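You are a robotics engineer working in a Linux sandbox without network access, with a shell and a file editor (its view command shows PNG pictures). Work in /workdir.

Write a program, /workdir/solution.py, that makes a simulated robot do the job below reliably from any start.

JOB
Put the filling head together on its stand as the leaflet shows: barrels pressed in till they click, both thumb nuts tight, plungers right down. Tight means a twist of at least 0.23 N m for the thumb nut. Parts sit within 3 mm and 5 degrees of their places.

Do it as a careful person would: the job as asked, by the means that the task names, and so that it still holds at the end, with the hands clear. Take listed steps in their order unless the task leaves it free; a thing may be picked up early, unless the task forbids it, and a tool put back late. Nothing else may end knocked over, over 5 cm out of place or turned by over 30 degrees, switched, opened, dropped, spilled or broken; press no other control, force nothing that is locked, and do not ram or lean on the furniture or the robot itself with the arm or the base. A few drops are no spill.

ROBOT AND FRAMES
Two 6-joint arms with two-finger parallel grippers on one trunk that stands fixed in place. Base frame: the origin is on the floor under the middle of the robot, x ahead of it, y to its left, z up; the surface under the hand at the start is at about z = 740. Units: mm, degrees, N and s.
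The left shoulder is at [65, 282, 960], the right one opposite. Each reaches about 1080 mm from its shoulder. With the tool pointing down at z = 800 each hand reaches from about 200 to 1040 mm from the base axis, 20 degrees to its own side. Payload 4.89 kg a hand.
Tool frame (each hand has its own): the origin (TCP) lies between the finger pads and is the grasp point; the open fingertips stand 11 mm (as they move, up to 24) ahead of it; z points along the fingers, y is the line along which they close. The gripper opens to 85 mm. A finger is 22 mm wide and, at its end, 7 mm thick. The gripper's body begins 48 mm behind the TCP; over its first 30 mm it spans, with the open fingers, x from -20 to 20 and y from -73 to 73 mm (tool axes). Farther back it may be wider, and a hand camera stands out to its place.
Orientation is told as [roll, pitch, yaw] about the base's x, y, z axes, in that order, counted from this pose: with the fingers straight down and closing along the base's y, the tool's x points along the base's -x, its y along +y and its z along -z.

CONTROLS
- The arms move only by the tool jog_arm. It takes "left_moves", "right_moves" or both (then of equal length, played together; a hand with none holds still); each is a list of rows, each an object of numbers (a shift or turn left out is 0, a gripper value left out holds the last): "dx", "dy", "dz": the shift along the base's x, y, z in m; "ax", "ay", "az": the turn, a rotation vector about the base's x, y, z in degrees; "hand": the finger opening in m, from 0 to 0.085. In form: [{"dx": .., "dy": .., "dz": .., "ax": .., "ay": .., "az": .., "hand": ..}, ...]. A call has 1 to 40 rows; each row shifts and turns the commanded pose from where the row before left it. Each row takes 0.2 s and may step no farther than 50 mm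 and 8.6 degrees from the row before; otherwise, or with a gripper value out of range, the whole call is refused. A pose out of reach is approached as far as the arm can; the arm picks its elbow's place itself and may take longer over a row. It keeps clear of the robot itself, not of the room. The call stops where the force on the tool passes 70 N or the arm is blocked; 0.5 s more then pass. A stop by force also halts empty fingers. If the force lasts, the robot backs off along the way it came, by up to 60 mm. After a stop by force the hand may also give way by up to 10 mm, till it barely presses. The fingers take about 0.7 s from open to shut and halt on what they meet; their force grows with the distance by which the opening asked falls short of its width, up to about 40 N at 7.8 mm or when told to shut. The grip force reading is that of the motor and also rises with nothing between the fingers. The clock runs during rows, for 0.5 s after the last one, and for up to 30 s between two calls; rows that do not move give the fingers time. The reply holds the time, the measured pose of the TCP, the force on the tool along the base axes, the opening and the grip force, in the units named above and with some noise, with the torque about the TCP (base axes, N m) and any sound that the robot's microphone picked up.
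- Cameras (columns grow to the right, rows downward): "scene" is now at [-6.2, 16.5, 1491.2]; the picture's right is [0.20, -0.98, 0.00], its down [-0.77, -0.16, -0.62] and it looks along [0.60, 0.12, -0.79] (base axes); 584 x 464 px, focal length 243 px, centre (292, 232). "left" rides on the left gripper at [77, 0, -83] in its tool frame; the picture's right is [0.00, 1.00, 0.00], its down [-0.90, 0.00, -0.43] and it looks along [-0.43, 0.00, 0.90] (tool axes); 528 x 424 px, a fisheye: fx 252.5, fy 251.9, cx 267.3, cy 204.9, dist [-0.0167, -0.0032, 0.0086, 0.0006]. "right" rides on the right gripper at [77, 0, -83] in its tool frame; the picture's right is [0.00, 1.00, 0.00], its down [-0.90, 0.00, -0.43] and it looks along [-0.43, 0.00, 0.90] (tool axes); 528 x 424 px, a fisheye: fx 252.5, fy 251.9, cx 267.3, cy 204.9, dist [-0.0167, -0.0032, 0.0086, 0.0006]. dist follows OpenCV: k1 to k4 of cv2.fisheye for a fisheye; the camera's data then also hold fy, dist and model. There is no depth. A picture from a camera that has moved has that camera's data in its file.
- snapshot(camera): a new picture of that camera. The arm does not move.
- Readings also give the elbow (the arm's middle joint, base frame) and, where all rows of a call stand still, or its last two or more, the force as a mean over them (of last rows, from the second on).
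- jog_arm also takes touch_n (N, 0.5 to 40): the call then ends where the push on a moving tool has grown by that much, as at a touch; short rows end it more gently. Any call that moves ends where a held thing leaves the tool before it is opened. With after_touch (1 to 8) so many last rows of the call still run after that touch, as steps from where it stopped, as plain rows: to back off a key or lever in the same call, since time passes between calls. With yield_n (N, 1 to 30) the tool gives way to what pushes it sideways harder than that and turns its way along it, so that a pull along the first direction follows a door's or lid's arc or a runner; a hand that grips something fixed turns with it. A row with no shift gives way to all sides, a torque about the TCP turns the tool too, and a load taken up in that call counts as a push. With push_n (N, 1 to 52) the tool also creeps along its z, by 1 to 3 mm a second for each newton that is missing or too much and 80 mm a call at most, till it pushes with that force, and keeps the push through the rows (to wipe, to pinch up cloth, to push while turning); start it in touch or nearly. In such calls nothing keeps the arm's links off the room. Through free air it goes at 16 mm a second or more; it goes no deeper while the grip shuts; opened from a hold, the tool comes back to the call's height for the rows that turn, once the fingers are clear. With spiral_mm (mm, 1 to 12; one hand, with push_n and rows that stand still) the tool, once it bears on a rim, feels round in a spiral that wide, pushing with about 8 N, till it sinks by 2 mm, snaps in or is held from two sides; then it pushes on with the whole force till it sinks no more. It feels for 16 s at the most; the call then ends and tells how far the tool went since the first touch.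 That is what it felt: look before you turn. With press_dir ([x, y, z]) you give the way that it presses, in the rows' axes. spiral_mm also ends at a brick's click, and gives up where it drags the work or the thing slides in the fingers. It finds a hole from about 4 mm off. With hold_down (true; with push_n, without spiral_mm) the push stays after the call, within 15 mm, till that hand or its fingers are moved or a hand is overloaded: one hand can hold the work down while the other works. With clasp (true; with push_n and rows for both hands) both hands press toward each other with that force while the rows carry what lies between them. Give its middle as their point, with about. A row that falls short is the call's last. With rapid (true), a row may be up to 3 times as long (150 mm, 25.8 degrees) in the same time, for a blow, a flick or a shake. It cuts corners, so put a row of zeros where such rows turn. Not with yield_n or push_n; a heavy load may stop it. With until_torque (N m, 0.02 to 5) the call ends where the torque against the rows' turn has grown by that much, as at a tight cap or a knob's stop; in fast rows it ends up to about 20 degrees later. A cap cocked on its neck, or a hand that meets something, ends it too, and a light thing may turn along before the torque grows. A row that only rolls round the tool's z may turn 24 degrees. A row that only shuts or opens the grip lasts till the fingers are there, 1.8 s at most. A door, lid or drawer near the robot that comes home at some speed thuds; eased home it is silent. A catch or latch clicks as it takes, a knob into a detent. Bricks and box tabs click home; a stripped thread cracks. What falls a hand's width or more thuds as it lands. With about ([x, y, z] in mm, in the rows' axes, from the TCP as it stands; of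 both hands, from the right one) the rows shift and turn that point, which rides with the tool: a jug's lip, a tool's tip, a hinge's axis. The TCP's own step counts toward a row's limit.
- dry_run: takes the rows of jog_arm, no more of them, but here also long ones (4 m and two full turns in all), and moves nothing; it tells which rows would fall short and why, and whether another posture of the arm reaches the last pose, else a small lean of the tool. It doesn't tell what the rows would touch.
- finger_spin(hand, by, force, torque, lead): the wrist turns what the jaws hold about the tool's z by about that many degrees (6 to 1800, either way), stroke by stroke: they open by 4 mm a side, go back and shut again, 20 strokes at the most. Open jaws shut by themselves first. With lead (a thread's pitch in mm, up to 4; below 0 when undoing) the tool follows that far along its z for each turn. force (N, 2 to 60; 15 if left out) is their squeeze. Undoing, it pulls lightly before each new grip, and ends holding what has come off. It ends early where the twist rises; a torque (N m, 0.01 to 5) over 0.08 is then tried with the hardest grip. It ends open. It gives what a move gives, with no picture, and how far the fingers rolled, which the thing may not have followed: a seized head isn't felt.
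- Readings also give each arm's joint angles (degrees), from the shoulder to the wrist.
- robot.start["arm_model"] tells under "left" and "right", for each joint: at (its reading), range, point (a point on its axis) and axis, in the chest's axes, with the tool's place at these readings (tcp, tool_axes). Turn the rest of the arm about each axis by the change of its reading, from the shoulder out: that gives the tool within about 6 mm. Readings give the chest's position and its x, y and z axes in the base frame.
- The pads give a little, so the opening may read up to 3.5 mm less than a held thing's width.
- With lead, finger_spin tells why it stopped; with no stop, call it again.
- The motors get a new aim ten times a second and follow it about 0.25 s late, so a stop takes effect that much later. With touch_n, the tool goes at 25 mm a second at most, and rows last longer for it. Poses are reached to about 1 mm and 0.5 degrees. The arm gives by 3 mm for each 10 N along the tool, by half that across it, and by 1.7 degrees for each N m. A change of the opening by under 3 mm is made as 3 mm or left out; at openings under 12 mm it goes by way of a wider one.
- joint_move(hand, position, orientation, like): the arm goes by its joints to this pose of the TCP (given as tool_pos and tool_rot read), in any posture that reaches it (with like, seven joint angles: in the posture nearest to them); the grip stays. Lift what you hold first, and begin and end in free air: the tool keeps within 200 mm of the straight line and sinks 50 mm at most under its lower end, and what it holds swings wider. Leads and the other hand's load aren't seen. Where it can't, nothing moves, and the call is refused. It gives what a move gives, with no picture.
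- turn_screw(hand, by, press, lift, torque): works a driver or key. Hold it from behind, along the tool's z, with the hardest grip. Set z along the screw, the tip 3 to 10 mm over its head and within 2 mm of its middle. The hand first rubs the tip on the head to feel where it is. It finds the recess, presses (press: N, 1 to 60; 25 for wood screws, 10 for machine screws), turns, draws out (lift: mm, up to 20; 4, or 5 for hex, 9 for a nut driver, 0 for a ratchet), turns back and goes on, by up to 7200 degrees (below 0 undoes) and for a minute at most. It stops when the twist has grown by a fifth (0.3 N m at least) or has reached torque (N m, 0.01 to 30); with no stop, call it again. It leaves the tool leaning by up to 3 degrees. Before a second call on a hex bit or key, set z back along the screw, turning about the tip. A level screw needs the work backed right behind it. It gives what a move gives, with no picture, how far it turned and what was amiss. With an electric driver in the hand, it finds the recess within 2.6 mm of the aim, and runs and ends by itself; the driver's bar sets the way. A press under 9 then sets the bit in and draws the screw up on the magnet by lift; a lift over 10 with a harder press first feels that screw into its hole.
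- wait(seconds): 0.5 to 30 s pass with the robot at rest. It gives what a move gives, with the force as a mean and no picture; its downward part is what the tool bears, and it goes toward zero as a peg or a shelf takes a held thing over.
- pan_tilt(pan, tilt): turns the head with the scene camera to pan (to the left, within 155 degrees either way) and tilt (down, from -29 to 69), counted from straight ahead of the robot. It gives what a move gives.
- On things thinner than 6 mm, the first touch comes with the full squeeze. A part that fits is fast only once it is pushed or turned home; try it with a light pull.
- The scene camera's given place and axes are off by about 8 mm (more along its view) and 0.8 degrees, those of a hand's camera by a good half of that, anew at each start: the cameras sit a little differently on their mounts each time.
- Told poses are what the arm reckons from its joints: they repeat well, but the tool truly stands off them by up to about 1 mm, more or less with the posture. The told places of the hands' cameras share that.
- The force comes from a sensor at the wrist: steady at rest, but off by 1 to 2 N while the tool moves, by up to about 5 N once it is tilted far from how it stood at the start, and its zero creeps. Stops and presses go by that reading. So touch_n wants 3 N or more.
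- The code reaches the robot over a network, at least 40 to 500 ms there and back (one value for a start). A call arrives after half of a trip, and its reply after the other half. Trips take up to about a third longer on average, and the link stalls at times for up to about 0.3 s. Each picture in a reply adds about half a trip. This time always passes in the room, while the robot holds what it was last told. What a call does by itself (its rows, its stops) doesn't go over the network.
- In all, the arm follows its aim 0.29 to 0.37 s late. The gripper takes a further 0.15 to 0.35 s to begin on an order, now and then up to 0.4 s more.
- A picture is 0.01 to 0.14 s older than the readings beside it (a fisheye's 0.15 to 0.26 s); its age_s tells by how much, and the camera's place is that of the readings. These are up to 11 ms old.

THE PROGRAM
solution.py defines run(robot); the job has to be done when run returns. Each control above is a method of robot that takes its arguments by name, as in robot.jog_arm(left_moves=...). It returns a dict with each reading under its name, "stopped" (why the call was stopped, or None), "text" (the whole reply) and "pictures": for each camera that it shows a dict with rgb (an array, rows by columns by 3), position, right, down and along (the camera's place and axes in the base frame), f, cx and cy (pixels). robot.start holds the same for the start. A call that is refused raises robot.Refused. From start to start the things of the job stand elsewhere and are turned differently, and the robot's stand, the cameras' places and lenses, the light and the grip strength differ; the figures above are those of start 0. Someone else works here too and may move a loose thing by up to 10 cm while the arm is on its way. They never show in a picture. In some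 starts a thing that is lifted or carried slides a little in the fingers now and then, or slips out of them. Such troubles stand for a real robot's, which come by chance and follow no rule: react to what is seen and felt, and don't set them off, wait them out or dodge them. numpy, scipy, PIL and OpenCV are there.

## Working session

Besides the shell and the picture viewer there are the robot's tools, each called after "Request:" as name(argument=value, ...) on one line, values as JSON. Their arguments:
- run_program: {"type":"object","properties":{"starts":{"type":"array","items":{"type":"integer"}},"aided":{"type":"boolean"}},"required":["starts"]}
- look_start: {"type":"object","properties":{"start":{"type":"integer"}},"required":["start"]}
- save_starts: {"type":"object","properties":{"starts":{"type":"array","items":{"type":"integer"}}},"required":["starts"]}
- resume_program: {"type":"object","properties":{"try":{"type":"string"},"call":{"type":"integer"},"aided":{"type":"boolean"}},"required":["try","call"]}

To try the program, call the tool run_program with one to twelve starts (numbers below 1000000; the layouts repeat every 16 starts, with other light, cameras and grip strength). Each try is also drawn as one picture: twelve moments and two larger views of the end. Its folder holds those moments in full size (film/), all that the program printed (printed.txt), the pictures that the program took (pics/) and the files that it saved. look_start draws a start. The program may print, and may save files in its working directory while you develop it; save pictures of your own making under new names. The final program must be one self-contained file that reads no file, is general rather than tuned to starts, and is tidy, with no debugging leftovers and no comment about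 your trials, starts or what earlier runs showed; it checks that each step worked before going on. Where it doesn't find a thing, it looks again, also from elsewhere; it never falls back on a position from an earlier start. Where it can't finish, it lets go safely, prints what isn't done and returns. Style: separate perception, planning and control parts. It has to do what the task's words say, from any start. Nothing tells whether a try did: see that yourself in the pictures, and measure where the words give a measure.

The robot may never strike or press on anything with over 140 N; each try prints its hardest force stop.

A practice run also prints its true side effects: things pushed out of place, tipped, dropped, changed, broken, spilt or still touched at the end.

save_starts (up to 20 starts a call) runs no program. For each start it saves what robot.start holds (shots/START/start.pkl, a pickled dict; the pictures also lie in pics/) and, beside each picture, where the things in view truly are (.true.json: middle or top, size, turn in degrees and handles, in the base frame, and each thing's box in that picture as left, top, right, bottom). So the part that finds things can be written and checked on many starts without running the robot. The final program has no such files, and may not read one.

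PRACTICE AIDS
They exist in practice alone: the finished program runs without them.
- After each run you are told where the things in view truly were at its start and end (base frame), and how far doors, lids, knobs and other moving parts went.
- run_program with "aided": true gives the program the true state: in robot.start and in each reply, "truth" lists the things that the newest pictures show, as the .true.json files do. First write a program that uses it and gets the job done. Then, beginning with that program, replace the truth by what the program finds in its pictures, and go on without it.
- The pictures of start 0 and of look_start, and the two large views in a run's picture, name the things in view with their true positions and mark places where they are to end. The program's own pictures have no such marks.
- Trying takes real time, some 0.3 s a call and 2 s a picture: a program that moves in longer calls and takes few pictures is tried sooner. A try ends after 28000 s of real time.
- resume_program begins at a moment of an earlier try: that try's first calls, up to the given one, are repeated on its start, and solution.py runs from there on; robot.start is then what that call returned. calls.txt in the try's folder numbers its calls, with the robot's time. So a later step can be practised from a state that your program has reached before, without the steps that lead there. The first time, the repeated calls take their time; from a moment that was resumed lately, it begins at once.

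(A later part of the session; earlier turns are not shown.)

```bash
cd /workdir && cat src/e_parts.py
```

```text
# ======================================================================================================
# Perception: the parts
# ======================================================================================================

# How a pose may vary (shifts, then turns): on a level top, freely, in a seat, and between the fingers.
FLAT, FREE = np.array([1, 1, 1e-3, 1e-3, 1e-3, 2.5]), np.array([1, 1, 1, 2.5, 2.5, 2.5])
SEATED, PINCHED = np.array([0.5, 0.5, 1.5, 0.7, 0.7, 0.3]), np.array([1, 0.3, 1, 0.15, 2, 0.15])


class Fit(namedtuple("Fit", "pose match share")):
    """A part's pose, with how well its colour (match) and its edges (share) agree with the pictures."""

    @property
    def merit(self):
        return self.match + self.share

    @property
    def sound(self):
        return self.match > 0.5 and self.share > 0.25 and self.merit > 0.92

    @property
    def certain(self):
        return self.sound and self.merit > 1.25


def best_fit(fits):
    return max(fits, key=lambda fit: fit.merit, default=None)


class Sight:
    """The rays of some views that pass through a region, each with its vote for one kind of part."""

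    def __init__(self, evidence, region, spacing):
        self.kind, self.views, self.hiders = evidence.kind, list(evidence.layers), evidence.hiders
        steps, bundles = spread(norm(region.half), spacing), [np.zeros((0, 8))]
        for view, layer in evidence.layers.items():
            eye = view.pose.p
            rays = Pose(region.pose.p - eye, axes_along(region.pose.p - eye)).to_world(grid(steps, steps, [0]))
            rays = unit(rays[np.isfinite(region.entry(eye, rays))])
            seen = sample(layer, view.project(eye + rays))
            bundles.append(np.hstack([np.tile(eye, (len(rays), 1)), rays, seen])[seen[:, 1] > 0])
        bundles = np.vstack(bundles)
        self.eyes, self.rays, self.votes, self.depths = bundles[:, :3], bundles[:, 3:6], bundles[:, 6], bundles[:, 7]
        self.ray_area = spacing ** 2

    def covered(self, poses, margin=0):
        """For each pose of the part, the rays on which its colour would show."""
        places, axes = np.array([pose.p for pose in poses]), np.array([pose.R for pose in poses])
        eyes, rays = (self.eyes - places[:, None]) @ axes, self.rays @ axes
        return np.any([solid.grown(margin).entry(eyes, rays) < self.depths + 2 for solid in self.kind.painted], axis=0)

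    def scores(self, poses):
        return np.concatenate([self.covered(poses[i:i + 8]) @ self.votes for i in range(0, len(poses), 8)])

    def match(self, pose):
        """From 0 to 1, how well the colour fills the part's outline and ends there; low where little is seen."""
        inside, around, shown = self.covered([pose])[0], self.covered([pose], 6)[0], (self.votes + 1) / 2
        return shown @ inside / (inside.sum() + 0.7 * shown @ (around & ~inside) + 50 / self.ray_area)


def near(solids, points, reach):
    return [solid for solid in solids if np.min(solid.distance(points)) < reach]


def showing(views, point, count):
    """So many views that have the point in their picture: near ones, from sides that differ."""
    views, chosen = [view for view in views if view.sees(point, 20)], []
    while views and len(chosen) < count:
        def drawback(view):
            apart = min([angle(view.pose.p - point, other.pose.p - point) for other in chosen] + [20])
            return norm(point - view.pose.p) * (2 - apart / 20)
        chosen.append(min(views, key=drawback))
        views.remove(chosen[-1])
    return chosen


def body_middle(kind, pose):
    return Pose(pose.to_world(kind.blob))


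def resting_guesses(kind, tilt, seed, reach, step):
    """Poses in which a round part rests at this tilt on the table, with its colour's middle near the seed.

    Reach (along the part and across it) and step say how far from it and how densely.
    """
    guesses, span = [], 180 if kind.reversible else 360
    for yaw in [0] if tilt % 180 == 0 else np.arange(0, span, min(20, 400 / kind.size + 2)):
        axes = turn(yaw * Z) @ turn(tilt * Y)
        offset = axes @ kind.blob * [1, 1, 0] - kind.height(axes) * Z
        shifts = grid(spread(reach[0], step), spread(reach[1], step), [0]) @ turn(-yaw * Z)
        guesses += [Pose(seed - offset + shift, axes) for shift in shifts]
    return guesses


def climb(sight, pose, spreads, pivot=None):
    """Searches at random, ever closer, for the nearby pose that the colours back best."""
    random, pivot = np.random.default_rng(1), pivot or body_middle(sight.kind, pose)
    offset, middle = pivot.inverse() * pose, np.zeros(6)
    for _ in range(5):
        steps = middle + spreads * random.standard_normal((16 * np.sum(spreads > 0.05), 6))
        elite = steps[np.argsort(-sight.scores([pivot.nudged(step) * offset for step in steps]))[:len(steps) // 6]]
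        middle, spreads = elite.mean(axis=0), 0.7 * elite.std(axis=0) + 0.3 * spreads
    return pivot.nudged(middle) * offset


def clearest_rod(views, poses):
    """Of these poses of a plunger, the one in which the flanks of its rod, collar and piston show best."""
    heights = np.arange(-55, 42, 4)
    radii = np.max([solid.half[0] * (np.abs(heights - solid.pose.p[2]) < solid.half[2]) for solid in PLUNGER.solids], axis=0)
    axes = np.array([pose.axis for pose in poses])[:, None]
    middles, scores = np.array([pose.p for pose in poses])[:, None] + heights[:, None] * axes, 0
    for view in views:
        aside = unit(np.cross(axes, middles - view.pose.p))
        inner, outer = ([sample(view.rgb, view.project(middles + side * (radii[:, None] + step) * aside)) for side in (-1, 1)]
                        for step in (-1.5, 1.5))
        contrast = norm(np.subtract(inner, outer)).min(axis=0) * view.sees(middles)
        scores += np.sqrt(np.minimum(contrast, 40)).sum(axis=1)
    return poses[scores.argmax()]


def aim_rod(sight, pose, table):
    """A plunger's pose with its knob where it is, and its rod turned to where the pictures show it."""
    knob = pose.to_world(PLUNGER.blob)
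    for spacing, reach in ((3, 180), (0.8, 4)):
        axes = [axis for axis in directions(pose.axis, reach, spacing) if knob[2] - 105 * axis[2] > table]
        pose = clearest_rod(sight.views, [Pose(knob - PLUNGER.blob[2] * axis, axes_along(axis)) for axis in axes] + [pose])
    return pose


def refine(sight, pose, spreads, pivot=None):
    """The fit that the part's edges give, starting from this pose."""
    kind = sight.kind
    pose, share = fit_edges(kind.solids, pose, sight.views, near(sight.hiders, pose.p, 150), spreads, (3, 2, 1.5),
                            2.5 if kind.round else 5, kind.holes, pivot or body_middle(kind, pose))
    return Fit(pose, sight.match(pose), share)


def intrusion(kind, pose, solids, table):
    """How deep the part would lie in the table or in another solid; below zero, how far it keeps from them."""
    skin = pose.to_world(kind.skin)
    return max([table - skin[:, 2].min()] + [-solid.distance(skin).min() for solid in solids])


def close_sight(evidence, pose):
    kind = evidence.kind
    return Sight(evidence, kind.body.moved(pose).grown(20 if kind is NOZZLE else 12), kind.grain)


def fit_resting(sight, pose, spreads, table):
    """Refines the pose of a loose part.

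    It is doubted where it would lie within other things or hang in the air, and where too few views tell its depth.
    """
    if sight.kind is PLUNGER:
        pose, spreads = aim_rod(sight, pose, table), FREE
    fit = refine(sight, pose, 2 * spreads)
    depth = intrusion(sight.kind, fit.pose, sight.hiders, table)
    doubt = 0.05 * np.clip(depth - 0.7, 0, 5) + 0.02 * np.clip(-depth - 2, 0, 9)
    if spreads is FREE:
        seen = sum(view.sees(fit.pose.to_world(sight.kind.skin)).mean() for view in sight.views)
        doubt += 0.02 + 0.5 * max(0, 1.6 - seen)
    return fit._replace(share=fit.share - doubt)


def fit_on_table(evidence, seed):
    """The fits of a round part that rests on the table and explains the colour over the seed."""
    kind = evidence.kind
    coarse = Sight(evidence, post(*seed[:2], 2 * kind.size, seed[2], seed[2] + 30), 2 * kind.grain)
    most = 0
    for tilt in kind.tilts:
        long = kind.size > 20 and tilt != 0
        guesses = resting_guesses(kind, tilt, seed, (kind.size if long else 9, 9), 3 * kind.grain)
        scores = coarse.scores(guesses) * coarse.ray_area
        if scores.max() < 0.6 * most + 30:
            continue
        pose, most = guesses[scores.argmax()], max(most, scores.max())
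        sight = close_sight(evidence, pose)
        if not long:
            middle = np.mean([guesses[i].to_world(kind.blob) for i in np.argsort(-scores)[:len(scores) // 9 + 1]], axis=0)
            guesses = resting_guesses(kind, tilt, np.r_[middle[:2], seed[2]], (3.6, 3.6), 2.4)
            pose = guesses[sight.scores(guesses).argmax()]
        pose = climb(sight, pose, (3 if long else 2) * FLAT)
        yield fit_resting(sight, pose, FLAT, seed[2])
        if near(evidence.hiders, pose.to_world(kind.skin), 2.5):
            yield fit_resting(sight, climb(sight, pose, 1.8 * FREE), FREE, seed[2])


def search_area(scene, around, cell):
    """The map of the table, or of its part round a point."""
    low, high = np.maximum(scene.bounds[0], [-500, -640]), np.minimum(scene.bounds[1], [500, 640])
    if around is not None:
        middle = np.clip(scene.station.to_local(around)[:2], low, high)
        low, high = np.maximum(low, middle - 220), np.minimum(high, middle + 220)
    return TableMap(scene.station, low, high, cell)


def table_seeds(evidence, table):
    """Points on the table, best first, over which the views agree on the colour."""
    total, count = evidence.votes(table.points(12))
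    backing = cv2.GaussianBlur(total / (count + 0.25), (0, 0), 1.5)
    for _ in range(12):
        index = np.unravel_index(backing.argmax(), backing.shape)
        if backing[index] > 0.2:
            cv2.circle(backing, (int(index[1]), int(index[0])), 7, -1, -1)
            yield table.place(index)


class Hull:
    """The space over a map of the table in cells, each with how well the views agree on the colour there."""

    def __init__(self, evidence, table, shunned):
        self.kind, self.cell, self.corner = evidence.kind, table.cell, Pose(table.place((0, 0)), table.frame.R)
        shape = table.shape + (int(220 / self.cell),)
        self.points = self.corner.to_world(grid(*map(np.arange, shape)) * self.cell)
        total, count = np.zeros((2, len(self.points)))
        for view in evidence.layers:
            hopeful = np.flatnonzero(total > 0.5 * count - 2.9)
            votes, seen = evidence.of([view]).votes(self.points[hopeful])
            total[hopeful] += votes
            count[hopeful] += seen
        self.backing = (total / (count + 1)).reshape(shape)
        self.promise = gaussian_filter(self.backing, 4 / self.cell).ravel() * (count > 1.5)
        self.drop(shunned, 12)

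    def drop(self, solids, margin):
        """Takes no more seeds from within or near these solids."""
        for solid in solids:
            cells = np.flatnonzero(self.promise > 0)
            self.promise[cells[solid.distance(self.points[cells]) < margin]] = 0

    def seeds(self):
        for _ in range(8):
            if self.promise.max() > 0.15:
                seed = self.points[self.promise.argmax()]
                self.drop([Box(Pose(seed), [0, 0, 0])], 12 + self.kind.size / 3)
                yield seed

    def backing_at(self, points):
        return map_coordinates(self.backing, np.moveaxis(self.corner.to_local(points) / self.cell, -1, 0), order=0, cval=-1)

    def guesses(self, seed):
        """Poses of a round part, turned any way, that pass through the seed and fill the hull best."""
        kind = self.kind
        core = np.vstack([solid.pose.to_world(grid(*[spread(half, 10) for half in solid.half])) for solid in kind.painted])
        axes = Rotation.random(600, random_state=3).as_matrix()
        places = [seed - axes @ (kind.blob + step * Z) for step in (spread(kind.size - 10, 10) if kind.size > 20 else [0])]
        scores = [self.backing_at(place[:, None] + core @ axes.transpose(0, 2, 1)).sum(axis=1) for place in places]
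        best = np.unravel_index(np.argsort(-np.ravel(scores))[:100 if kind.size > 20 else 300], np.shape(scores))
        return [Pose(places[step][turned], axes[turned]) for step, turned in zip(*best)]

    def bars(self):
        """Poses of the plate, best first, along whose length the hull is full and round which it is empty."""
        cells, half, random = self.points[self.promise > 0.1], self.kind.size, np.random.default_rng(4)
        first, second = random.choice(cells, (2, 80000)) if len(cells) else np.zeros((2, 0, 3))
        apart = np.abs(norm(second - first) - 1.4 * half) < 0.6 * half
        first, second = first[apart][:12000], second[apart][:12000]
        along = unit(second - first)
        middles = (first + second) / 2 + (second - first - 2 * half * along) * random.uniform(-0.5, 0.5, (len(along), 1))
        aside = unit(np.cross(along, Z + 1e-3 * X))
        lines = middles[:, None] + spread(half, 15)[:, None] * along[:, None]
        beside = [lines + side * 32 * way[:, None] for side in (-1, 1) for way in (aside, np.cross(along, aside))]
        scores = self.backing_at(lines).mean(axis=1) - 0.7 * np.maximum(self.backing_at(np.array(beside)), 0).mean(axis=(0, 2))
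        for _ in range(6):
            if scores.max(initial=0) > 0.1:
                best = scores.argmax()
                scores[norm(lines[:, [0, -1]] - middles[best] - (lines[:, [0, -1]] - middles[best]) @ np.outer(
                    along[best], along[best])).max(axis=1) < 30] = 0
                yield Pose(middles[best], np.column_stack([aside[best], along[best], cross(aside[best], along[best])]))


def fit_plate(evidence, bar, table):
    """The fits of the plate, however it leans, that lies about along this bar."""
    coarse = Sight(evidence, Box(bar, [32, PLATE.size + 35, 32]), 6.5)
    guesses = [bar.nudged([0, shift, 0, 0, roll, 0]) for shift in range(-24, 25, 12) for roll in range(0, 180, 20)]
    pose = climb(coarse, guesses[coarse.scores(guesses).argmax()], np.array([5, 8, 5, 3, 18, 3]))
    if coarse.match(pose) > 0.4:
        sight = close_sight(evidence, pose)
        pose = climb(sight, pose, np.array([1.5, 2.5, 1.5, 1, 7, 1]))
        for roll in (0, -10, 10):
            yield fit_resting(sight, pose.nudged([0, 0, 0, 0, roll, 0]), FREE, table)
        level = Pose(np.r_[pose.p[:2], table + PLATE.body.half[2]], axes_from(Z, pose.R[:, 1]))
        if norm(level.p - pose.p) < 8:
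            yield fit_resting(sight, climb(sight, level, 2 * FLAT), FLAT, table)


def fit_anyhow(evidence, guesses, table):
    """The fits of a round part that may lean or lie on other things, from guesses of its pose."""
    kind = evidence.kind
    coarse = Sight(evidence, kind.body.moved(guesses[0]).grown(30), 2 * kind.grain)
    starts = []
    for index in np.argsort(-coarse.scores(guesses)):
        if len(starts) < 3 and all(abs(guesses[index].axis @ start.axis) < 0.85 for start in starts):
            starts.append(guesses[index])
    for start in starts + ([] if kind.reversible or kind is PLUNGER else [turned_over(kind, starts[0])]):
        turns = [5, 5, 0] if kind is BARREL else [14, 14, 0]
        pose = climb(coarse, start, np.r_[4, 4, 4, turns])
        sight = close_sight(evidence, pose)
        yield fit_resting(sight, climb(sight, pose, np.r_[1.5, 1.5, 1.5, np.divide(turns, 2)]), FREE, table)


def turned_over(kind, pose):
    return pose * Pose(2 * kind.blob, turn(180 * X))


def overlap(kind, pose, other):
    return np.mean(kind.body.moved(other).distance(pose.to_world(kind.body.grown(-3).skin(4))) < 0) > 0.1


def fit_upright(evidence, pose, rise):
    """The fit of a part that stands in a rack or a seat: at this pose, or so much higher at the most."""
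    body = evidence.kind.body.moved(pose.shifted(rise / 2 * Z))
    sight = Sight(evidence, type(body)(body.pose, body.half + [14, 14, 14 + rise / 2]), evidence.kind.grain)
    guesses = [pose] + [pose.shifted(height * Z) for height in np.arange(2, rise + 0.1, 2)]
    return best_fit(refine(sight, guesses[index], SEATED) for index in {0, sight.scores(guesses).argmax()})


def find_parts(kind, scene, views, wanted, around=None):
    """Up to so many parts of the kind that the scene doesn't hold yet, the most certain first."""
    evidence, fits = Evidence(kind, views, scene), []

    def chosen():
        distinct = []
        for fit in sorted(fits, key=lambda fit: -fit.merit):
            if fit.sound and not any(overlap(kind, fit.pose, other.pose) for other in distinct):
                distinct.append(fit)
        return distinct[:wanted]

    def unexplained(point):
        certain = [fit for fit in chosen() if fit.certain]
        return len(certain) < wanted and all(kind.body.moved(fit.pose).distance(point) > 6 for fit in certain)

    places = [(scene.station * Pose(place), 0) for place in RACKED.get(kind, [])]
    for pose, rise in places + [(scene.seat(kind, index), kind.entry) for index in scene.open_seats(kind)]:
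        if all(norm(part.pose.p - pose.p) > 10 for part in scene.parts if part.kind is kind):
            fit = fit_upright(evidence.of(showing(views, pose.p, 6)), pose, rise)
            fits += [fit] * int(fit.share > 0.35)
    if kind is PLATE:
        for bar in Hull(evidence, search_area(scene, around, 5.0), scene.surroundings).bars():
            found = list(fit_plate(evidence.of(showing(views, bar.p, 5)), bar, scene.table))
            fits += found
            if any(fit.certain for fit in found):
                break
        return [Part(kind, fit.pose) for fit in chosen()]
    for seed in table_seeds(evidence, search_area(scene, around, 3.0)):
        if unexplained(seed + 10 * Z):
            fits += fit_on_table(evidence.of(showing(views, seed, 6)), seed)
    if sum(fit.certain for fit in chosen()) < wanted:
        hull = Hull(evidence, search_area(scene, around, 5.0), scene.surroundings)
        hull.drop([kind.body.moved(fit.pose) for fit in chosen() if fit.certain], 8)
        for seed in hull.seeds():
            if unexplained(seed):
                fits += fit_anyhow(evidence.of(showing(views, seed, 6)), hull.guesses(seed), scene.table)
    return [Part(kind, fit.pose) for fit in chosen()]


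def fit_again(part, view, scene):
    """The fit of a resting part in a new, close view, near where it was."""
    sight = close_sight(Evidence(part.kind, [view], scene, [part]), part.pose)
    kept, slid = (refine(sight, pose, FLAT) for pose in (part.pose, climb(sight, part.pose, 2 * FLAT)))
    return slid if slid.merit > kept.merit + 0.03 else kept


def fit_held(part, tool, views, scene):
    """The fit of a part that may have slid between the fingers of the tool."""
    sight = close_sight(Evidence(part.kind, views, scene, [part]), part.pose)
    pivot = tool.nudged([0, 0, 12, 0, 0, 0])
    poses = [climb(sight, part.pose, 4 * PINCHED, pivot)]
    if part.kind is PLUNGER:
        slides = grid(np.arange(-4, 5, 2), [0], np.arange(-8, 13, 2), [0], np.arange(-20, 21), [0])
        offset = pivot.inverse() * part.pose
        poses.append(clearest_rod(views, [pivot.nudged(slide) * offset for slide in slides]))
    kept = refine(sight, part.pose, PINCHED / (4 - 1.5 * len(views)), pivot)
    slid = best_fit(refine(sight, pose, 2 * PINCHED, pivot) for pose in poses)
    return slid if slid.merit > kept.merit + 0.05 else kept
```

```bash
cd /workdir && cat src/k_arm.py src/l_space.py
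```

```text
# ======================================================================================================
# Planning: reach
# ======================================================================================================

class ArmModel:
    """Closed-form kinematics of one arm, in the posture that it starts in (elbow up)."""

    JOINTS = (0, 1, 3, 4, 5, 6)

    def __init__(self, model, chest):
        point = np.array(model["point"]) + chest
        axis = np.array(model["axis"])
        tool = Pose(np.array(model["tcp"]) + chest, np.array(model["tool_axes"]).T)
        side = unit(axis[1])
        self.base = point[0]
        self.wrist_to_tcp = (tool.p - point[5]) @ tool.axis
        wrist = tool.p - self.wrist_to_tcp * tool.axis
        self.offsets = [(q - self.base) @ side for q in (point[1], point[4], wrist)]
        self.upper, self.fore, self.link = (
            norm(cross(b - a, side))
            for a, b in ((point[1], point[3]), (point[3], point[4]), (point[4], wrist)))
        self.limits = np.array(model["range"])[list(self.JOINTS)]
        angles, _, own_axes = self._solve(tool)
        self.signs = np.sign(np.sum(axis[list(self.JOINTS)] * own_axes, axis=1))
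        self.zeros = np.array(model["at"])[list(self.JOINTS)] - self.signs * angles

    def _solve(self, tool, slack=0.0):
        wrist = tool.p - self.wrist_to_tcp * tool.axis
        flat = (wrist - self.base)[:2]
        if np.hypot(*flat) < abs(self.offsets[2]) + 60 + 30 * slack:
            return None
        azimuth = np.degrees(np.arctan2(flat[1], flat[0]) - np.arcsin(self.offsets[2] / np.hypot(*flat)))
        out, side = heading(azimuth), heading(azimuth + 90)
        link = unit(cross(tool.axis, side))
        knuckle = wrist - self.link * link
        span = knuckle - self.base - self.offsets[2] * side
        reach = norm(span)
        if not 150 < reach < self.upper + self.fore - 2 - 12 * slack:
            return None
        lift = np.arccos((self.upper ** 2 + reach ** 2 - self.fore ** 2) / (2 * self.upper * reach))
        upper = turn(-np.degrees(lift) * side) @ span * (self.upper / reach)
        angles = np.array([
            azimuth, angle_about(out, upper, side), angle_about(upper, span - upper, side),
            angle_about(span - upper, link, side), angle_about(side, tool.axis, link),
            angle_about(link, tool.R[:, 0], tool.axis)])
        shoulder, fore = (self.base + offset * side for offset in self.offsets[:2])
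        outward = np.sign(self.offsets[2]) * side
        limbs = [(shoulder, shoulder + upper, 62), (fore + upper, fore + span, 48),
                 (fore + span - 15 * outward, knuckle, 52), (knuckle - 15 * link, wrist, 52),
                 (wrist - 15 * tool.axis, wrist + 60 * tool.axis, 48)]
        return angles, limbs, np.array([Z, side, side, side, link, tool.axis])

    def posture(self, tool, slack=1.0):
        """Joint angles and limbs (capsules: end, end, radius), or None where the pose is out of reach."""
        solved = self._solve(tool, slack)
        if solved is None:
            return None
        middle = self.limits.mean(axis=1)
        joints = middle + wrap(self.zeros + self.signs * solved[0] - middle)
        if np.any(joints < self.limits[:, 0] + 4 * slack) or np.any(joints > self.limits[:, 1] - 4 * slack):
            return None
        if abs(abs(joints[4]) - 90) > 70 - 5 * slack:
            return None
        return joints, solved[1]


def tilt_and_roll(axes):
    tilt = swing(-Z, axes[:, 2])
    return rotvec(tilt), angle_about(Y, tilt.T @ axes[:, 1], Z)


def hand_axes(yaw, lean=0.0):
    """Fingers down, with the camera looking along yaw; lean raises the fingers toward that side."""
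    return turn(yaw * Z) @ turn(-lean * Y) @ TOOL_DOWN


def glide(arm, start, goal):
    """The poses of a straight move, up to 16 mm and 4 degrees apart; None where the arm can't follow.

    The hand rolls the long way round where the wrist doesn't allow the short one.
    """
    (tilt, roll), (last_tilt, last_roll) = tilt_and_roll(start.R), tilt_and_roll(goal.R)
    short, first = wrap(last_roll - roll), arm.posture(start, slack=0)
    for rolled in (short, short - np.copysign(360, short)):
        count = int(max(norm(goal.p - start.p) / 16, (norm(last_tilt - tilt) + abs(rolled)) / 4)) + 1
        poses = [Pose(start.p + u * (goal.p - start.p),
                      turn(tilt + u * (last_tilt - tilt)) @ hand_axes(roll + u * rolled))
                 for u in np.arange(1, count + 1) / count]
        postures = [first] + [arm.posture(pose, slack=0.5) for pose in poses]
        if all(postures) and np.abs(np.diff([joints for joints, _ in postures], axis=0)).max() < 25:
            return poses
    return None


# ======================================================================================================
# Planning: free space
# ======================================================================================================

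TRUNK = block(0, 0, 150, 250, 0, 1600)
ROOMY = 14.0


class Cloud:
    """Points on a body, in small clumps, each clump with the margin that it is given."""

    def __init__(self, *groups):
        clumps = [(clump, margin) for points, margin in groups for clump in self._split(points)]
        self.points = np.array([np.resize(clump, (20, 3)) for clump, _ in clumps])
        self.margins = np.array([margin for _, margin in clumps])
        self.middles = self.points.mean(axis=1)
        self.radii = norm(self.points - self.middles[:, None]).max(axis=1)

    def _split(self, points):
        if len(points) <= 20:
            return [points]
        ordered = points[np.argsort(points[:, np.ptp(points, axis=0).argmax()], kind="stable")]
        return [clump for half in np.array_split(ordered, 2) for clump in self._split(half)]


def outer_skin(solids, spacing):
    skins = [solid.skin(spacing) for solid in solids]
    return np.vstack([skin[np.all([other.distance(skin) > -0.5 for other in solids], axis=0)] for skin in skins])


@lru_cache(maxsize=None)
def hand_cloud(opening):
    solids = finger_solids(opening)
    tips = [solid for index, solid in enumerate(solids) if index % 5 < 2]
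    links = [solid for solid in solids if solid not in tips]
    return Cloud((outer_skin(tips, 4), 0), (outer_skin(links, 8), 2), (outer_skin(PALM_SOLIDS + MOUNTED_SOLIDS, 14), 7))


@lru_cache(maxsize=None)
def part_cloud(kind):
    return Cloud((kind.skin, 0))


def limb_solids(arm, tool):
    posture = arm.posture(tool, slack=0)
    return [Cylinder(Pose((a + b) / 2, axes_along(b - a)), [radius, radius, norm(b - a) / 2 + radius / 2])
            for a, b, radius in (posture[1] if posture else [])]


def arm_hull(arm, tool):
    """A generous hull of an arm and its hand."""
    return placed([post(0, 0, 72, -150, 25), block(70, 0, 42, 28, -135, -68)], tool) + limb_solids(arm, tool)


class Space:
    """Where one arm may go: within its reach, above the floor and clear of the solids."""

    def __init__(self, arm, solids, floor):
        self.arm, self.solids, self.floor = arm, solids, floor
        self.places, self.axes, self.halves, self.round, corners = map(np.array, zip(
            *[(solid.pose.p, solid.pose.R, solid.half, isinstance(solid, Cylinder), solid.corners) for solid in solids]))
        self.low, self.high = corners.min(axis=1), corners.max(axis=1)

    def _distances(self, which, points):
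        local = np.abs((points - self.places[which, None]) @ self.axes[which])
        x, y, z = np.moveaxis(local, 2, 0)
        round_ = self.round[which, None]
        x, y, z = (np.where(round_, np.hypot(x, y), x), y * ~round_, z) - self.halves[which].T[..., None]
        outside = np.sqrt(np.maximum(x, 0) ** 2 + np.maximum(y, 0) ** 2 + np.maximum(z, 0) ** 2)
        return outside + np.minimum(np.maximum(np.maximum(x, y), z), 0)

    def _ball_gaps(self, middles, radii, enough):
        """The solids that come near any of the balls, and each one's gap to each ball."""
        reach = radii[:, None] + enough
        boxed = (self.low < (middles + reach).max(axis=0)) & (self.high > (middles - reach).min(axis=0))
        which = np.flatnonzero(boxed.all(axis=1))
        return which, self._distances(which, middles) - radii

    def body_gap(self, cloud, pose, enough=ROOMY):
        """From a body to the nearest solid, less its margins; enough at the most."""
        which, gaps = self._ball_gaps(pose.to_world(cloud.middles), cloud.radii + cloud.margins, enough)
        solids, clumps = np.nonzero(gaps < enough)
        gaps = self._distances(which[solids], pose.to_world(cloud.points[clumps])) - cloud.margins[clumps, None]
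        return gaps.min(initial=enough)

    def gap(self, tool, opening, load=None, enough=ROOMY, slack=1.0):
        """How far the arm, the hand and its load (kind, pose in the tool) keep from the solids; below zero if not."""
        for cloud, pose in [(hand_cloud(round(opening)), tool)] + ([(part_cloud(load[0]), tool * load[1])] if load else []):
            if ((cloud.points @ pose.R[2]).min(axis=1) - cloud.margins).min() + pose.p[2] < self.floor:
                return -np.inf
            enough = self.body_gap(cloud, pose, enough)
            if enough < -3:
                return enough
        posture = self.arm.posture(tool, slack)
        if posture is None:
            return -np.inf
        ends, radii = np.array([limb[:2] for limb in posture[1][1:]]), np.array([limb[2] + 8 for limb in posture[1][1:]])
        limbs, shares = np.repeat(np.arange(4), [9, 3, 3, 3]), np.r_[np.linspace(0.3, 1, 9), [0, 0.5, 1] * 3][:, None]
        middles = ends[limbs, 0] * (1 - shares) + ends[limbs, 1] * shares
        if (middles[:, 2] - radii[limbs]).min() < self.floor:
            return -np.inf
        return self._ball_gaps(middles, radii[limbs], enough)[1].min(initial=enough)

    def gap_along(self, tool, shift, opening, enough):
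        """The least gap on a short straight move."""
        for share in np.linspace(1, 0, int(norm(shift) / 10) + 1, endpoint=False):
            enough = self.gap(tool.shifted(share * shift), opening, None, enough)
            if enough < 0:
                break
        return enough

    def route(self, start, goal, opening, load=None, patience=60):
        """The legs (each a glide) of a clear way that rises no more than it must, or None."""
        ends = [(pose, self.gap(pose, opening, load, slack=0)) for pose in (start, goal)]
        if ends[1][1] < 0:
            return None

        def clear(pose, berth):
            wanted = min([berth] + [max(gap, -2) + berth / 90 * norm(pose.p - end.p) for end, gap in ends])
            return self.gap(pose, opening, load, wanted, slack=0) > wanted - 1

        @lru_cache(maxsize=None)
        def leg(a, b, berth):
            poses = glide(self.arm, a, b) or []
            return poses if all(clear(pose, berth) for pose in poses[1::2] + poses[::2]) else []

        for berth in (ROOMY, ROOMY / 2.5):
            for vias in self._detours(start, goal, patience):
                corners = list(zip([start] + vias, vias + [goal]))
                if all(leg(a, b, berth) for a, b in corners):
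                    return [leg(a, b, berth) for a, b in corners]
        return None

    def _detours(self, start, goal, patience):
        yield []
        heights = [self.floor + rise for rise in (80, 120, 160, 200, 250, 310)]
        raised = {(pose, height): pose.shifted((height - pose.p[2]) * Z) for pose in (start, goal) for height in heights
                  if height > pose.p[2] + 15}
        for height in heights:
            first, last = ([raised[pose, height]] if (pose, height) in raised else [] for pose in (start, goal))
            yield from (first, last, first + last)
        random = np.random.default_rng(2)
        exits, entries = ([[]] + [[pose.shifted(reach * way)] for reach in (30, 70, 130)
                                  for way in (Z, -pose.axis, unit(Z - X))] for pose in (start, goal))
        for attempt in range(patience):
            place = (start.p + goal.p) / 2 + [-80, 0, 0] + random.normal(0, 110, 3)
            place[2] = self.floor + random.uniform(150, 380)
            middle = [Pose(place, hand_axes(tilt_and_roll(random.choice([start, goal]).R)[1]))] * (attempt % 3 > 0)
            yield exits[random.integers(len(exits))] + middle + entries[random.integers(len(entries))]


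def viewpoints(camera, point):
    """Tool poses from which the camera sees the point, well clear of the fingers."""
    for distance, yaw, lean in product((230, 300), range(-180, 180, 30), (-55, -40, -25, -5, 15, 35)):
        axes, ahead = hand_axes(yaw, lean), unit([0.1 if lean < -30 else -0.27, 0, 1])
        yield Pose(point - axes @ (camera.mount.p + distance * ahead), axes)
```

```bash
cd /workdir && cat src/m_grips.py
```

```text
# ======================================================================================================
# Planning: grips, picks and placements
# ======================================================================================================

Grip = namedtuple("Grip", "tool width fits cost")
Pick = namedtuple("Pick", "hand part grip tool opening approach lift")
Placement = namedtuple("Placement", "tool short retreat")

TIGHTEST = 0.4
RELEASE = 4.5


def slanted(width, slant, bite, low, flipped):
    """The tool in the frame of a part whose axis it grips across, pointing toward the part's x.

    slant: the angle between the fingers and the part's downward axis.
    bite: how far the pads' leading corner reaches past that axis; low: the height of their lower corner.
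    """
    sine, cosine = np.sin(np.radians(slant)), np.cos(np.radians(slant))
    along = np.array([sine, 0, -cosine])
    tip = np.array([bite - PAD_HALF_WIDTH * abs(cosine), 0, low + PAD_HALF_WIDTH * sine])
    return Pose(tip - fingertip(width) * along, axes_from(along, -Y if flipped else Y))


def contact_length(solid, held):
    """Over what length of its axis the pads touch this solid of a part that has that pose in the tool."""
    x, _, z = held.to_world(solid.pose.p + np.outer(spread(solid.half[2], 0.5), Z)).T
    tip = fingertip(2 * solid.half[0])
    return 0.5 * np.sum((np.abs(x) < PAD_HALF_WIDTH) & (z < tip) & (z > tip - PAD_LENGTH))


def plate_grips(flipped):
    """Grips across the plate: square and deep, or with the fingertips just over its lowest edge, however it leans."""
    for aside, roll in product((0, -30, 30, -70, 70, -100, 100), range(-90, 91, 6)):
        axes = turn(roll * Y)
        width, lowest = np.ptp(PLATE.skin @ axes[:, 0]), -PLATE.height(axes)
        leaning = [(lowest + 1.3, 2), (lowest + 3, 3)] if abs(roll) < 60 else [(-3, 2), (4, 2)]
        for low, cost in leaning if roll else [(-11.5, 0), (-7, 1.5), (-2.7, 2.5)]:
            tool = Pose(aside * Y, axes @ turn(90 * Z)) * slanted(width, 0, PAD_HALF_WIDTH, low, flipped)
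            yield Grip(tool, width, roll == 0 and abs(aside) < 50, cost + abs(aside) / 20 + abs(roll) / 30)


def body_grips(kind, flipped):
    """Grips on the body of a round part: along its axis, and across it at a slant."""
    from_above, *from_aside = {NOZZLE: (12.5, 12.5, 16, 7), BARREL: (14, 4, -8, 16, -20, 26, -34),
                               NUT: (-4.5, -7.5, -10, -2), PLUNGER: (38, 38, 43)}[kind]
    yield Grip(slanted(kind.width, 0, PAD_HALF_WIDTH, from_above, flipped), kind.width, True, 0)
    for slant, shallow, low in product((35, 45, 55, 65, 78, 90, 110, 130), (0, 3), from_aside):
        tool = slanted(kind.width, slant, kind.width / 2 - 1.3 - shallow, low, flipped)
        contact = contact_length(kind.body, tool.inverse())
        cost = abs(slant - 50) / 15 + 0.4 * shallow + 0.25 * max(0, 14 - contact) + abs(low - from_aside[0]) / 30
        if contact >= 7:
            yield Grip(tool, kind.width, slant <= 65 and kind is not NUT, cost)


def fetching_grips(kind, flipped):
    """Grips that only serve to get a round part out of a tight place: by its thin places, from below, by its ends."""
    thin = {NOZZLE: [(12, 90, -12.5), (12, 105, -12), (12, 120, -11)],
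            PLUNGER: [(16, 90, -7), (16, 60, 0), (16, 120, -6), (16, 90, -67), (16, 60, -60), (16, 120, -63)]}
    for (width, slant, low), bite in product(thin.get(kind, []), (9, 6, 4)):
        yield Grip(slanted(width, slant, bite, low, flipped), width, False, 3 + (9 - bite) / 2)
    for low, aside in product({NOZZLE: (25, 18), NUT: (7, 2)}.get(kind, []), (0, 6)):
        yield Grip(slanted(kind.width, 180, PAD_HALF_WIDTH + aside, low, flipped), kind.width, False, 5 + aside / 4)
    low, high, *bites = {NOZZLE: (11, 27, -7.3), BARREL: (-40, 40, 9.3, 7, 4.5), NUT: (-8.5, 8.5, 9, 2), PLUNGER: (0, 0)}[kind]
    for bite, aside in product(bites, (0, -4, 4)):
        tool = Pose([bite - fingertip(high - low), aside, (low + high) / 2], axes_from(X, -Z if flipped else Z))
        yield Grip(tool, high - low, False, 5 + abs(aside) / 8 - abs(bite) / 8)


@lru_cache(maxsize=None)
def grips(kind):
    """All grips for a kind of part; fits tells whether it can be fitted to the head when held so."""
    return [grip for flipped in (False, True)
            for grip in ([*body_grips(kind, flipped), *fetching_grips(kind, flipped)] if kind.round else plate_grips(flipped))
            if not near(PALM_SOLIDS + MOUNTED_SOLIDS, grip.tool.to_local(kind.skin), 6)]


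def aspects(kind, pose):
    """The frames that the part could as well be given, by its symmetry, with x about as far down as it goes."""
    ends = [pose, pose.nudged([0, 0, 0, 180, 0, 0])] if kind.reversible else [pose]
    if not kind.round:
        return [(end, 0.0) for end in ends]
    if abs(pose.axis[2]) > 0.8:
        return [(Pose(end.p, axes_from(end.axis, heading(yaw))), 0.0) for end in ends for yaw in range(0, 360, 15)]
    level = [Pose(end.p, axes_from(end.axis, cross(Z, end.axis))) for end in ends]
    return [(end.nudged([0, 0, 0, 0, 0, spin]), abs(spin) / 8) for end in level for spin in (0, -10, 10, -22, 22)]


def cheapest(searches):
    """The cost and the result of the best of many searches, or None.

    Each search yields its cost so far with None as it works, and at last its whole cost with its result.
    """
    queue = [(0.0, index, None, search) for index, search in enumerate(searches)]
    while queue:
        cost, index, result, search = heapq.heappop(queue)
        if result is not None:
            return cost, result
        step = next(search, None)
        if step is not None:
            heapq.heappush(queue, (step[0], index, step[1], search))
    return None


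def crowding(gap):
    """The cost of a tight place; none from 6 mm on."""
    return 12 / (min(gap, 6) + 1) - 12 / 7


def strain(arm, tool):
    """The cost of a pose that brings a joint close to its limit, or the wrist close to the robot's body."""
    joints, limbs = arm.posture(tool)
    margin = np.abs(arm.limits - joints[:, None]).min()
    return max(0, 16 - margin) / 4 + max(0, 260 - min(end[0] for _, end, _ in limbs[1:])) / 10


def way_out(space, tool, opening, enough):
    """The gap and the shift of the best short move of the empty hand away from a part."""
    best = -np.inf, None
    for way in (-tool.axis, Z, Z - tool.axis):
        if best[0] < enough - 0.2:
            best = max(best, (space.gap_along(tool, 45 * unit(way), opening, enough), 45 * unit(way)), key=lambda b: b[0])
    return best


def plan_lift(space, part, tool, width):
    """The shifts that take a gripped part out of where it lies, or None."""
    cloud = part_cloud(part.kind)
    if abs(part.pose.axis[2]) > 0.9:
        return [45 * Z]
    least = space.body_gap(cloud, part.pose, 0.5) - 0.8
    for aside in [0 * Z] + [reach * heading(yaw) + 2 * Z for reach in (8, 16, 28) for yaw in range(0, 360, 45)]:
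        stops = [share * aside for share in (0.5, 1)] + [aside + rise * Z for rise in range(4, 41, 6)]
        if (all(space.body_gap(cloud, part.pose.shifted(stop), 1) > least for stop in stops)
                and all(space.gap(tool.shifted(stop), width, None, 1) > 0 for stop in stops)):
            return [aside, 40 * Z] if norm(aside) else [40 * Z]
    return None


def search_pick(space, hand, part, grip, tool, cost):
    """A search (see cheapest) for how to come to this grip and leave with the part."""
    cost += grip.cost + max(0, angle(tool.axis, -Z) - 35) / 12
    yield cost, None
    shut = space.gap(tool, grip.width, None, 6)
    if shut < TIGHTEST:
        return
    cost += strain(space.arm, tool)
    yield cost + crowding(shut), None
    best = TIGHTEST, None, None
    for opening in sorted({min(grip.width + extra, WIDEST) for extra in (16, 10, 6)}, reverse=True):
        gap = space.gap(tool, opening, None, min(shut, (opening - grip.width) / 2))
        if gap > best[0]:
            gap, approach = way_out(space, tool, opening, gap)
            best = max(best, (gap, opening, approach), key=lambda option: option[0])
    if best[1]:
        yield cost + crowding(best[0]), None
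        lift = plan_lift(space, part, tool, grip.width)
        if lift:
            yield cost + crowding(best[0]) + len(lift) - 1, Pick(hand, part, grip, tool, *best[1:], lift)


def search_placement(space, tool, width, short, rise, cost):
    """A search (see cheapest) for how to come down from so high and let go, so far short of this pose."""
    yield cost, None
    end, opening = tool.shifted(short * Z), min(width + RELEASE, WIDEST)
    gap = space.gap(end, opening, None, 6)
    if gap >= TIGHTEST:
        cost += strain(space.arm, end)
        yield cost + crowding(gap), None
        gap, retreat = way_out(space, end, opening, space.gap_along(end, rise * Z, width, gap))
        if gap >= TIGHTEST:
            yield cost + crowding(gap), Placement(end, short, retreat)


def twist(arm, tool):
    """The cost of a tool that doesn't face the way that comes easiest to the arm."""
    facing = tool.axis if angle(tool.axis, -Z) > 15 else -tool.R[:, 0]
    return abs(wrap(bearing(facing) - bearing(tool.p - arm.base) / 2)) / 90


def best_placement(space, kind, held, seat, near_to=None):
    """The cost and the best way to put a part, held so, into the seat; None if there is none."""
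    def search(yaw, short):
        tool = seat.nudged([0, 0, 0, 0, 0, yaw]) * held.inverse()
        cost = norm(rotvec(tool.R @ near_to.R.T)) / 10 if near_to else twist(space.arm, tool)
        return search_placement(space, tool, kind.width, short, kind.entry + 12, cost + short / 5)

    return cheapest(search(yaw, short) for yaw in range(0, 360, 15 if kind.round else 180)
                    for short in ((2, 5, 8, 12) if kind is NOZZLE else (0,)))


def laying_axes(kind, tilt, held):
    """The axes that a part, held so, can be given on the table at this tilt, with the hand above it."""
    ends = [np.eye(3), turn(180 * X)][:1 + kind.reversible]
    options = [turn(tilt * Y) @ end @ turn(spin * Z) for end in ends for spin in (0, 180)[:1 + (kind.round and tilt > 0)]]
    return [turn(yaw * Z) @ axes for axes in options if (axes @ held.R.T)[2, 2] < -0.35 for yaw in range(0, 360, 30)]


@lru_cache(maxsize=None)
def laying_cost(kind, grip):
    """The cost of a grip for laying the part out: the later the first laying that it allows, the higher."""
    points = hand_cloud(round(min(grip.width + RELEASE, WIDEST))).points.reshape(-1, 3)
    for rank, tilt in enumerate(kind.layings):
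        for axes in laying_axes(kind, tilt, grip.tool.inverse())[::12]:
            if (Pose(kind.height(axes) * Z, axes) * grip.tool).to_world(points)[:, 2].min() > 0:
                return 10 * min(rank, 1)
    return 30


class Planner:
    """Chooses the hand, the part and the grip for the next move, given the scene and where the hands are."""

    def __init__(self, scene, hands):
        self.scene, self.hands = scene, hands
        self.failed = []

    def other(self, hand):
        return self.hands[hand is self.hands[0]]

    def space(self, hand, without=(), clearance=0.8, parked=False, shunned=()):
        """The hand's space; the other arm is taken where it is, or where it will be once it has made way."""
        other = self.other(hand)
        solids = arm_hull(other.arm, other.park if parked else other.pose) + self.scene.obstacles(without)
        return Space(hand.arm, [TRUNK] + solids + list(shunned), self.scene.table + clearance)

    def crowded(self, hand, poses):
        """Whether the other arm is in the way of any of these poses."""
        other = self.other(hand)
        space = Space(hand.arm, arm_hull(other.arm, other.pose), 0)
        return any(space.gap(pose, hand.opening, hand.load, 25, slack=0) < 25 for pose in poses)

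    def _pick_searches(self, hand, part, only_fitting):
        space = self.space(hand, [part], parked=True)
        across = -hand.sign * self.scene.station.to_local(part.pose.p)[1]
        cost = 0.3 * hand.parked + norm(part.pose.p - hand.arm.base) / 400 + max(0, across) / 300
        frames = aspects(part.kind, part.pose)
        for grip in grips(part.kind):
            for frame, spin in frames if grip.fits or not only_fitting else []:
                tool = frame * grip.tool
                if tool.axis[2] < -0.42:
                    tried = sum(norm(tool.p - old.p) < 6 and abs(tool.axis @ old.axis) > 0.99 for old in self.failed)
                    extra = spin + 3 * tried + (0 if only_fitting else laying_cost(part.kind, grip))
                    yield space, search_pick(space, hand, part, grip, tool, cost + extra)

    def fitting(self, parts, seat, placements):
        """The cost and the best pick from which one of the parts can go straight to the seat, or None.

        The placements that are worked out on the way are kept, by hand and grip, in the given dict.
        """
        def search(space, picking):
            for cost, pick in picking:
                yield cost, None
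                if pick:
                    key = pick.hand, pick.grip
                    if key not in placements:
                        placements[key] = best_placement(space, pick.part.kind, pick.grip.tool.inverse(), seat)
                    if placements[key]:
                        yield cost + placements[key][0], pick

        return cheapest(search(*entry) for hand in self.hands for part in parts
                        for entry in self._pick_searches(hand, part, True))

    def any_pick(self, parts):
        """The cost and the best pick of one of the parts, whatever the grip, or None."""
        return cheapest(picking for hand in self.hands for part in parts
                        for _, picking in self._pick_searches(hand, part, False))

    def next_pick(self, parts, seat):
        """The pick to make, and whether its part goes to the seat or is only laid out on the open table."""
        direct = self.fitting(parts, seat, {})
        indirect = None if direct and direct[0] < 8 else self.any_pick(parts)
        if direct and (not indirect or direct[0] < indirect[0] + 4):
            return direct[1], True
        if not indirect:
            skin = np.vstack([part.pose.to_world(part.kind.skin) for part in parts])
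            indirect = self.any_pick([other for other in self.scene.parts
                                      if other.seat is None and other not in parts and near(other.solids, skin, 45)])
        return indirect and (indirect[1], False)

    def open_places(self, part):
        """The costs and places on the table where there is room for the part."""
        scene, solids = self.scene, self.scene.obstacles([part])
        spots = grid(np.arange(-310, 100, 35), np.arange(-400, 401, 50), [0])
        spots = spots[np.all((spots[:, :2] > scene.bounds[0] + 110) & (spots[:, :2] < scene.bounds[1] - 110), axis=1)]
        places = scene.station.to_world(spots)
        rooms = np.min([solid.distance(places + 10 * Z) for solid in solids], axis=0) - part.kind.skin.max()
        costs = (norm(places - part.pose.p) / 200 + np.maximum(0, 70 - rooms) / 15
                 + np.maximum(0, spots[:, 0] + 200) / 60 + np.maximum(0, 400 - places[:, 0]) / 40)
        return [(cost, place) for cost, place, room in zip(costs, places, rooms) if room > 25]

    def laying_out(self, hand, seat):
        """How to lay the held part on the open table: if it can be, so that it can go from there to the seat."""
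        part, kind, placements, trials = hand.part, hand.part.kind, {}, iter(range(12))
        space, places = self.space(hand, [part], clearance=-3, parked=True), self.open_places(part)

        def search(cost, place, axes, short, onward):
            pose = Pose(place + kind.height(axes) * Z, axes)
            tool = pose * hand.held.inverse()
            cost += twist(hand.arm, tool) / 2 + 3 * abs(pose.axis[0] + 0.3)
            for cost, placement in search_placement(space, tool, hand.width, short, 40, cost):
                yield cost, None
                if placement and not onward:
                    yield cost, placement
                elif placement and next(trials, None) is not None:
                    kept, part.pose = part.pose, pose
                    after = self.fitting([part], seat, placements)
                    part.pose = kept
                    if after:
                        yield cost + max(0, after[0] - 5), placement

        ways = [(kind.layings[0], 0, True)] * bool(seat) + [(tilt, short, False) for short in (0, 10) for tilt in kind.layings]
        for tilt, short, onward in ways:
            best = cheapest(search(cost, place, axes, short, onward) for axes in laying_axes(kind, tilt, hand.held)
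                            for cost, place in places)
            if best:
                return best[1]
        return None

    def viewpoint(self, hand, marks, seen_from, without=(), shunned=()):
        """The cost and the way (no legs, to stay) to a pose from which the hand's camera sees much of the marks.

        The view is to differ from those from the given points, and the hand must have a way out again.
        None if there is no such pose.
        """
        space, point = self.space(hand, clearance=20, shunned=shunned), marks.mean(axis=0)
        other = self.other(hand)
        hiders = near(self.scene.solids(without), marks, 150) + other.solids

        def search(tool, cost):
            eye = tool.to_world(hand.camera.mount.p)
            apart = min([90 - abs(90 - angle(eye - point, earlier - point)) for earlier in seen_from] + [60])
            glare, crossing = max(0, 32 - angle(eye - point, Z)), max(0, 60 - hand.sign * (eye - other.pose.p)[1])
            cost += norm(eye - point) / 100 + (60 - apart) / 10 + glare / 8 + crossing / 60
            cost += norm(tool.p - hand.pose.p) / 400 + norm(rotvec(tool.R @ hand.pose.R.T)) / 150
            yield cost, None
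            if space.gap(tool, hand.opening) >= ROOMY:
                seen = unhidden(marks, eye, hiders + placed(finger_solids(round(hand.opening)), tool))
                seen &= unit((tool * hand.camera.mount).to_local(marks))[:, 2] > 0.65
                cost += 8 * (1 - seen.mean()) + strain(hand.arm, tool)
                yield cost, None
                legs = [] if tool is here else space.route(hand.pose, tool, hand.opening, patience=6)
                if legs is not None and seen.any() and space.route(tool, hand.park, hand.opening, patience=6):
                    yield cost, legs

        here = hand.pose
        return cheapest([search(here, 0)] + [search(tool, 1) for tool in viewpoints(hand.camera, point)])
```

```bash
cd /workdir && cat src/n_hand.py
```

```text
# ======================================================================================================
# Control: one hand
# ======================================================================================================

TOUCH = 5.0
STILL = [{}, {}]


class Mishap(Exception):
    """A step that didn't go as planned."""


class Dropped(Mishap):
    """The part has left the fingers."""


def rows_through(start, poses):
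    """The rows of a move. The robot takes shifts in tenths of a mm, so the rounding is kept from adding up."""
    shifts = np.diff(np.round([pose.p - start.p for pose in [start] + poses], 1), axis=0) / 1000
    turns = [rotvec(b.R @ a.R.T) for a, b in zip([start] + poses, poses)]
    return [dict(zip(("dx", "dy", "dz", "ax", "ay", "az"), np.r_[step].tolist())) for step in zip(shifts, turns)]


class Hand:
    """One arm with its gripper and its camera, and the part that it holds."""

    def __init__(self, robot, side, readings):
        self.robot, self.side, self.readings = robot, side, readings
        self.sign = 1 if side == "left" else -1
        self.arm = ArmModel(robot.start["arm_model"][side], readings["chest position"])
        self.camera = Camera(robot.start["pictures"][side], self.told)
        self.park = Pose([380, 480 * self.sign, TABLE_HEIGHT + 380], TOOL_DOWN)
        self.part = self.held = self.width = None
        self.clicks = 0

    @property
    def told(self):
        axes = Rotation.from_euler("xyz", self.readings[f"{self.side}_tool_rot"], degrees=True).as_matrix()
        return Pose(self.readings[f"{self.side}_tool_pos"], axes @ TOOL_DOWN)

    @property
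    def pose(self):
        return self.told.shifted(self.camera.arm_error)

    @property
    def opening(self):
        return min(self.readings[f"{self.side}_width"], WIDEST)

    @property
    def parked(self):
        return norm(self.pose.p - self.park.p) < 20

    @property
    def load(self):
        return self.part and (self.part.kind, self.held)

    @property
    def solids(self):
        gripper = [solid.grown(0.8) for solid in finger_solids(round(self.opening)) + PALM_SOLIDS + MOUNTED_SOLIDS]
        return placed(gripper, self.pose) + limb_solids(self.arm, self.pose)

    def view(self, other, picture=None):
        """The given picture, or else a new one, as a view in which the other hand may show."""
        picture = picture or self.robot.snapshot(camera=self.side)["pictures"][self.side]
        return View(self.camera, picture, self.told, self.opening, other.solids)

    def _call(self, control, **arguments):
        """Runs one control and takes in its readings; returns why it stopped early, if it did."""
        try:
            reply = control(**arguments)
        except self.robot.Refused as refusal:
            raise Mishap(f"the {self.side} arm refused a move: {refusal}") from None
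        self.readings.update(reply)
        self.clicks += any(line.startswith("heard") and ("snap" in line or "click" in line)
                           for line in reply["text"].splitlines())
        stopped = reply["stopped"] or ""
        if self.part:
            self.part.pose = self.pose * self.held
            if self.opening < 1.5 or "left the tool" in stopped and self.opening < self.width - 1:
                raise Dropped(f"the {self.part.kind.name} slipped out of the {self.side} hand")
            if self.opening < self.width - 4:
                self.width = self.opening
                raise Mishap(f"the {self.part.kind.name} has turned in the {self.side} hand")
        return stopped

    def jog(self, rows, **options):
        for first in range(0, len(rows), 40):
            stopped = self._call(self.robot.jog_arm, **{f"{self.side}_moves": rows[first:first + 40]}, **options)
            if stopped:
                return stopped
        return ""

    def _aimable(self, goal):
        """The nearest pose that lies whole millimetres away: the arm aims no finer."""
        return Pose(self.pose.p + np.round(goal.p - self.pose.p), goal.R)

    def follow(self, legs, opening=None):
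        """Goes through free air along the legs of a route, halting at each corner, and then sets the fingers."""
        goal = self._aimable(legs[-1][-1])
        poses = [pose for leg in legs for pose in leg[(len(leg) + 1) % 2::2] + leg[-1:]]
        rows = rows_through(self.pose, poses + [goal])
        if opening is not None and abs(opening - self.opening) > 1:
            rows.append({"hand": opening / 1000})
        stopped = self.jog(rows)
        if stopped or norm(self.pose.p - goal.p) > 6:
            raise Mishap(f"the {self.side} arm didn't get where it was sent: {stopped or 'out of reach'}")

    def feel(self, *legs, touch=TOUCH):
        """Goes straight to each pose in turn, at its pace in mm a row, up to a touch; returns the way left."""
        poses = [self.pose]
        for goal, pace in legs:
            start, goal = poses[-1], self._aimable(goal)
            shift, twisted = goal.p - start.p, rotvec(goal.R @ start.R.T)
            count = int(max(norm(shift) / pace, norm(twisted) / 3)) + 1
            poses += [Pose(start.p + u * shift, turn(u * twisted) @ start.R) for u in np.arange(1, count + 1) / count]
        self.jog(rows_through(poses[0], poses[1:]) + STILL, touch_n=touch)
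        return norm(poses[-1].p - self.pose.p)

    def shift(self, shift, pace=5, touch=TOUCH):
        return self.feel((self.pose.shifted(shift), pace), touch=touch)

    def press(self, force):
        """Pushes down till the push has grown by this much; False if nothing stands against it."""
        return self.shift(-(force / 2 + 10) * Z, 1.2, force) > 2

    def shut(self):
        self.jog([{"hand": 0.0}] + STILL)

    def hold(self, part, held):
        self.part, self.held, self.width = part, held, self.opening
        part.pose = self.pose * held

    def let_go(self, opening):
        self.part = None
        self.jog([{"hand": min(opening, WIDEST) / 1000}] + STILL)

    def screw(self, degrees, pitch, torque):
        """Turns what lies between the fingers, by so much or up to this torque; True if it got to the torque."""
        self.part = None
        return "torque asked for" in self._call(self.robot.finger_spin, hand=self.side, by=degrees, lead=pitch, torque=torque)
```

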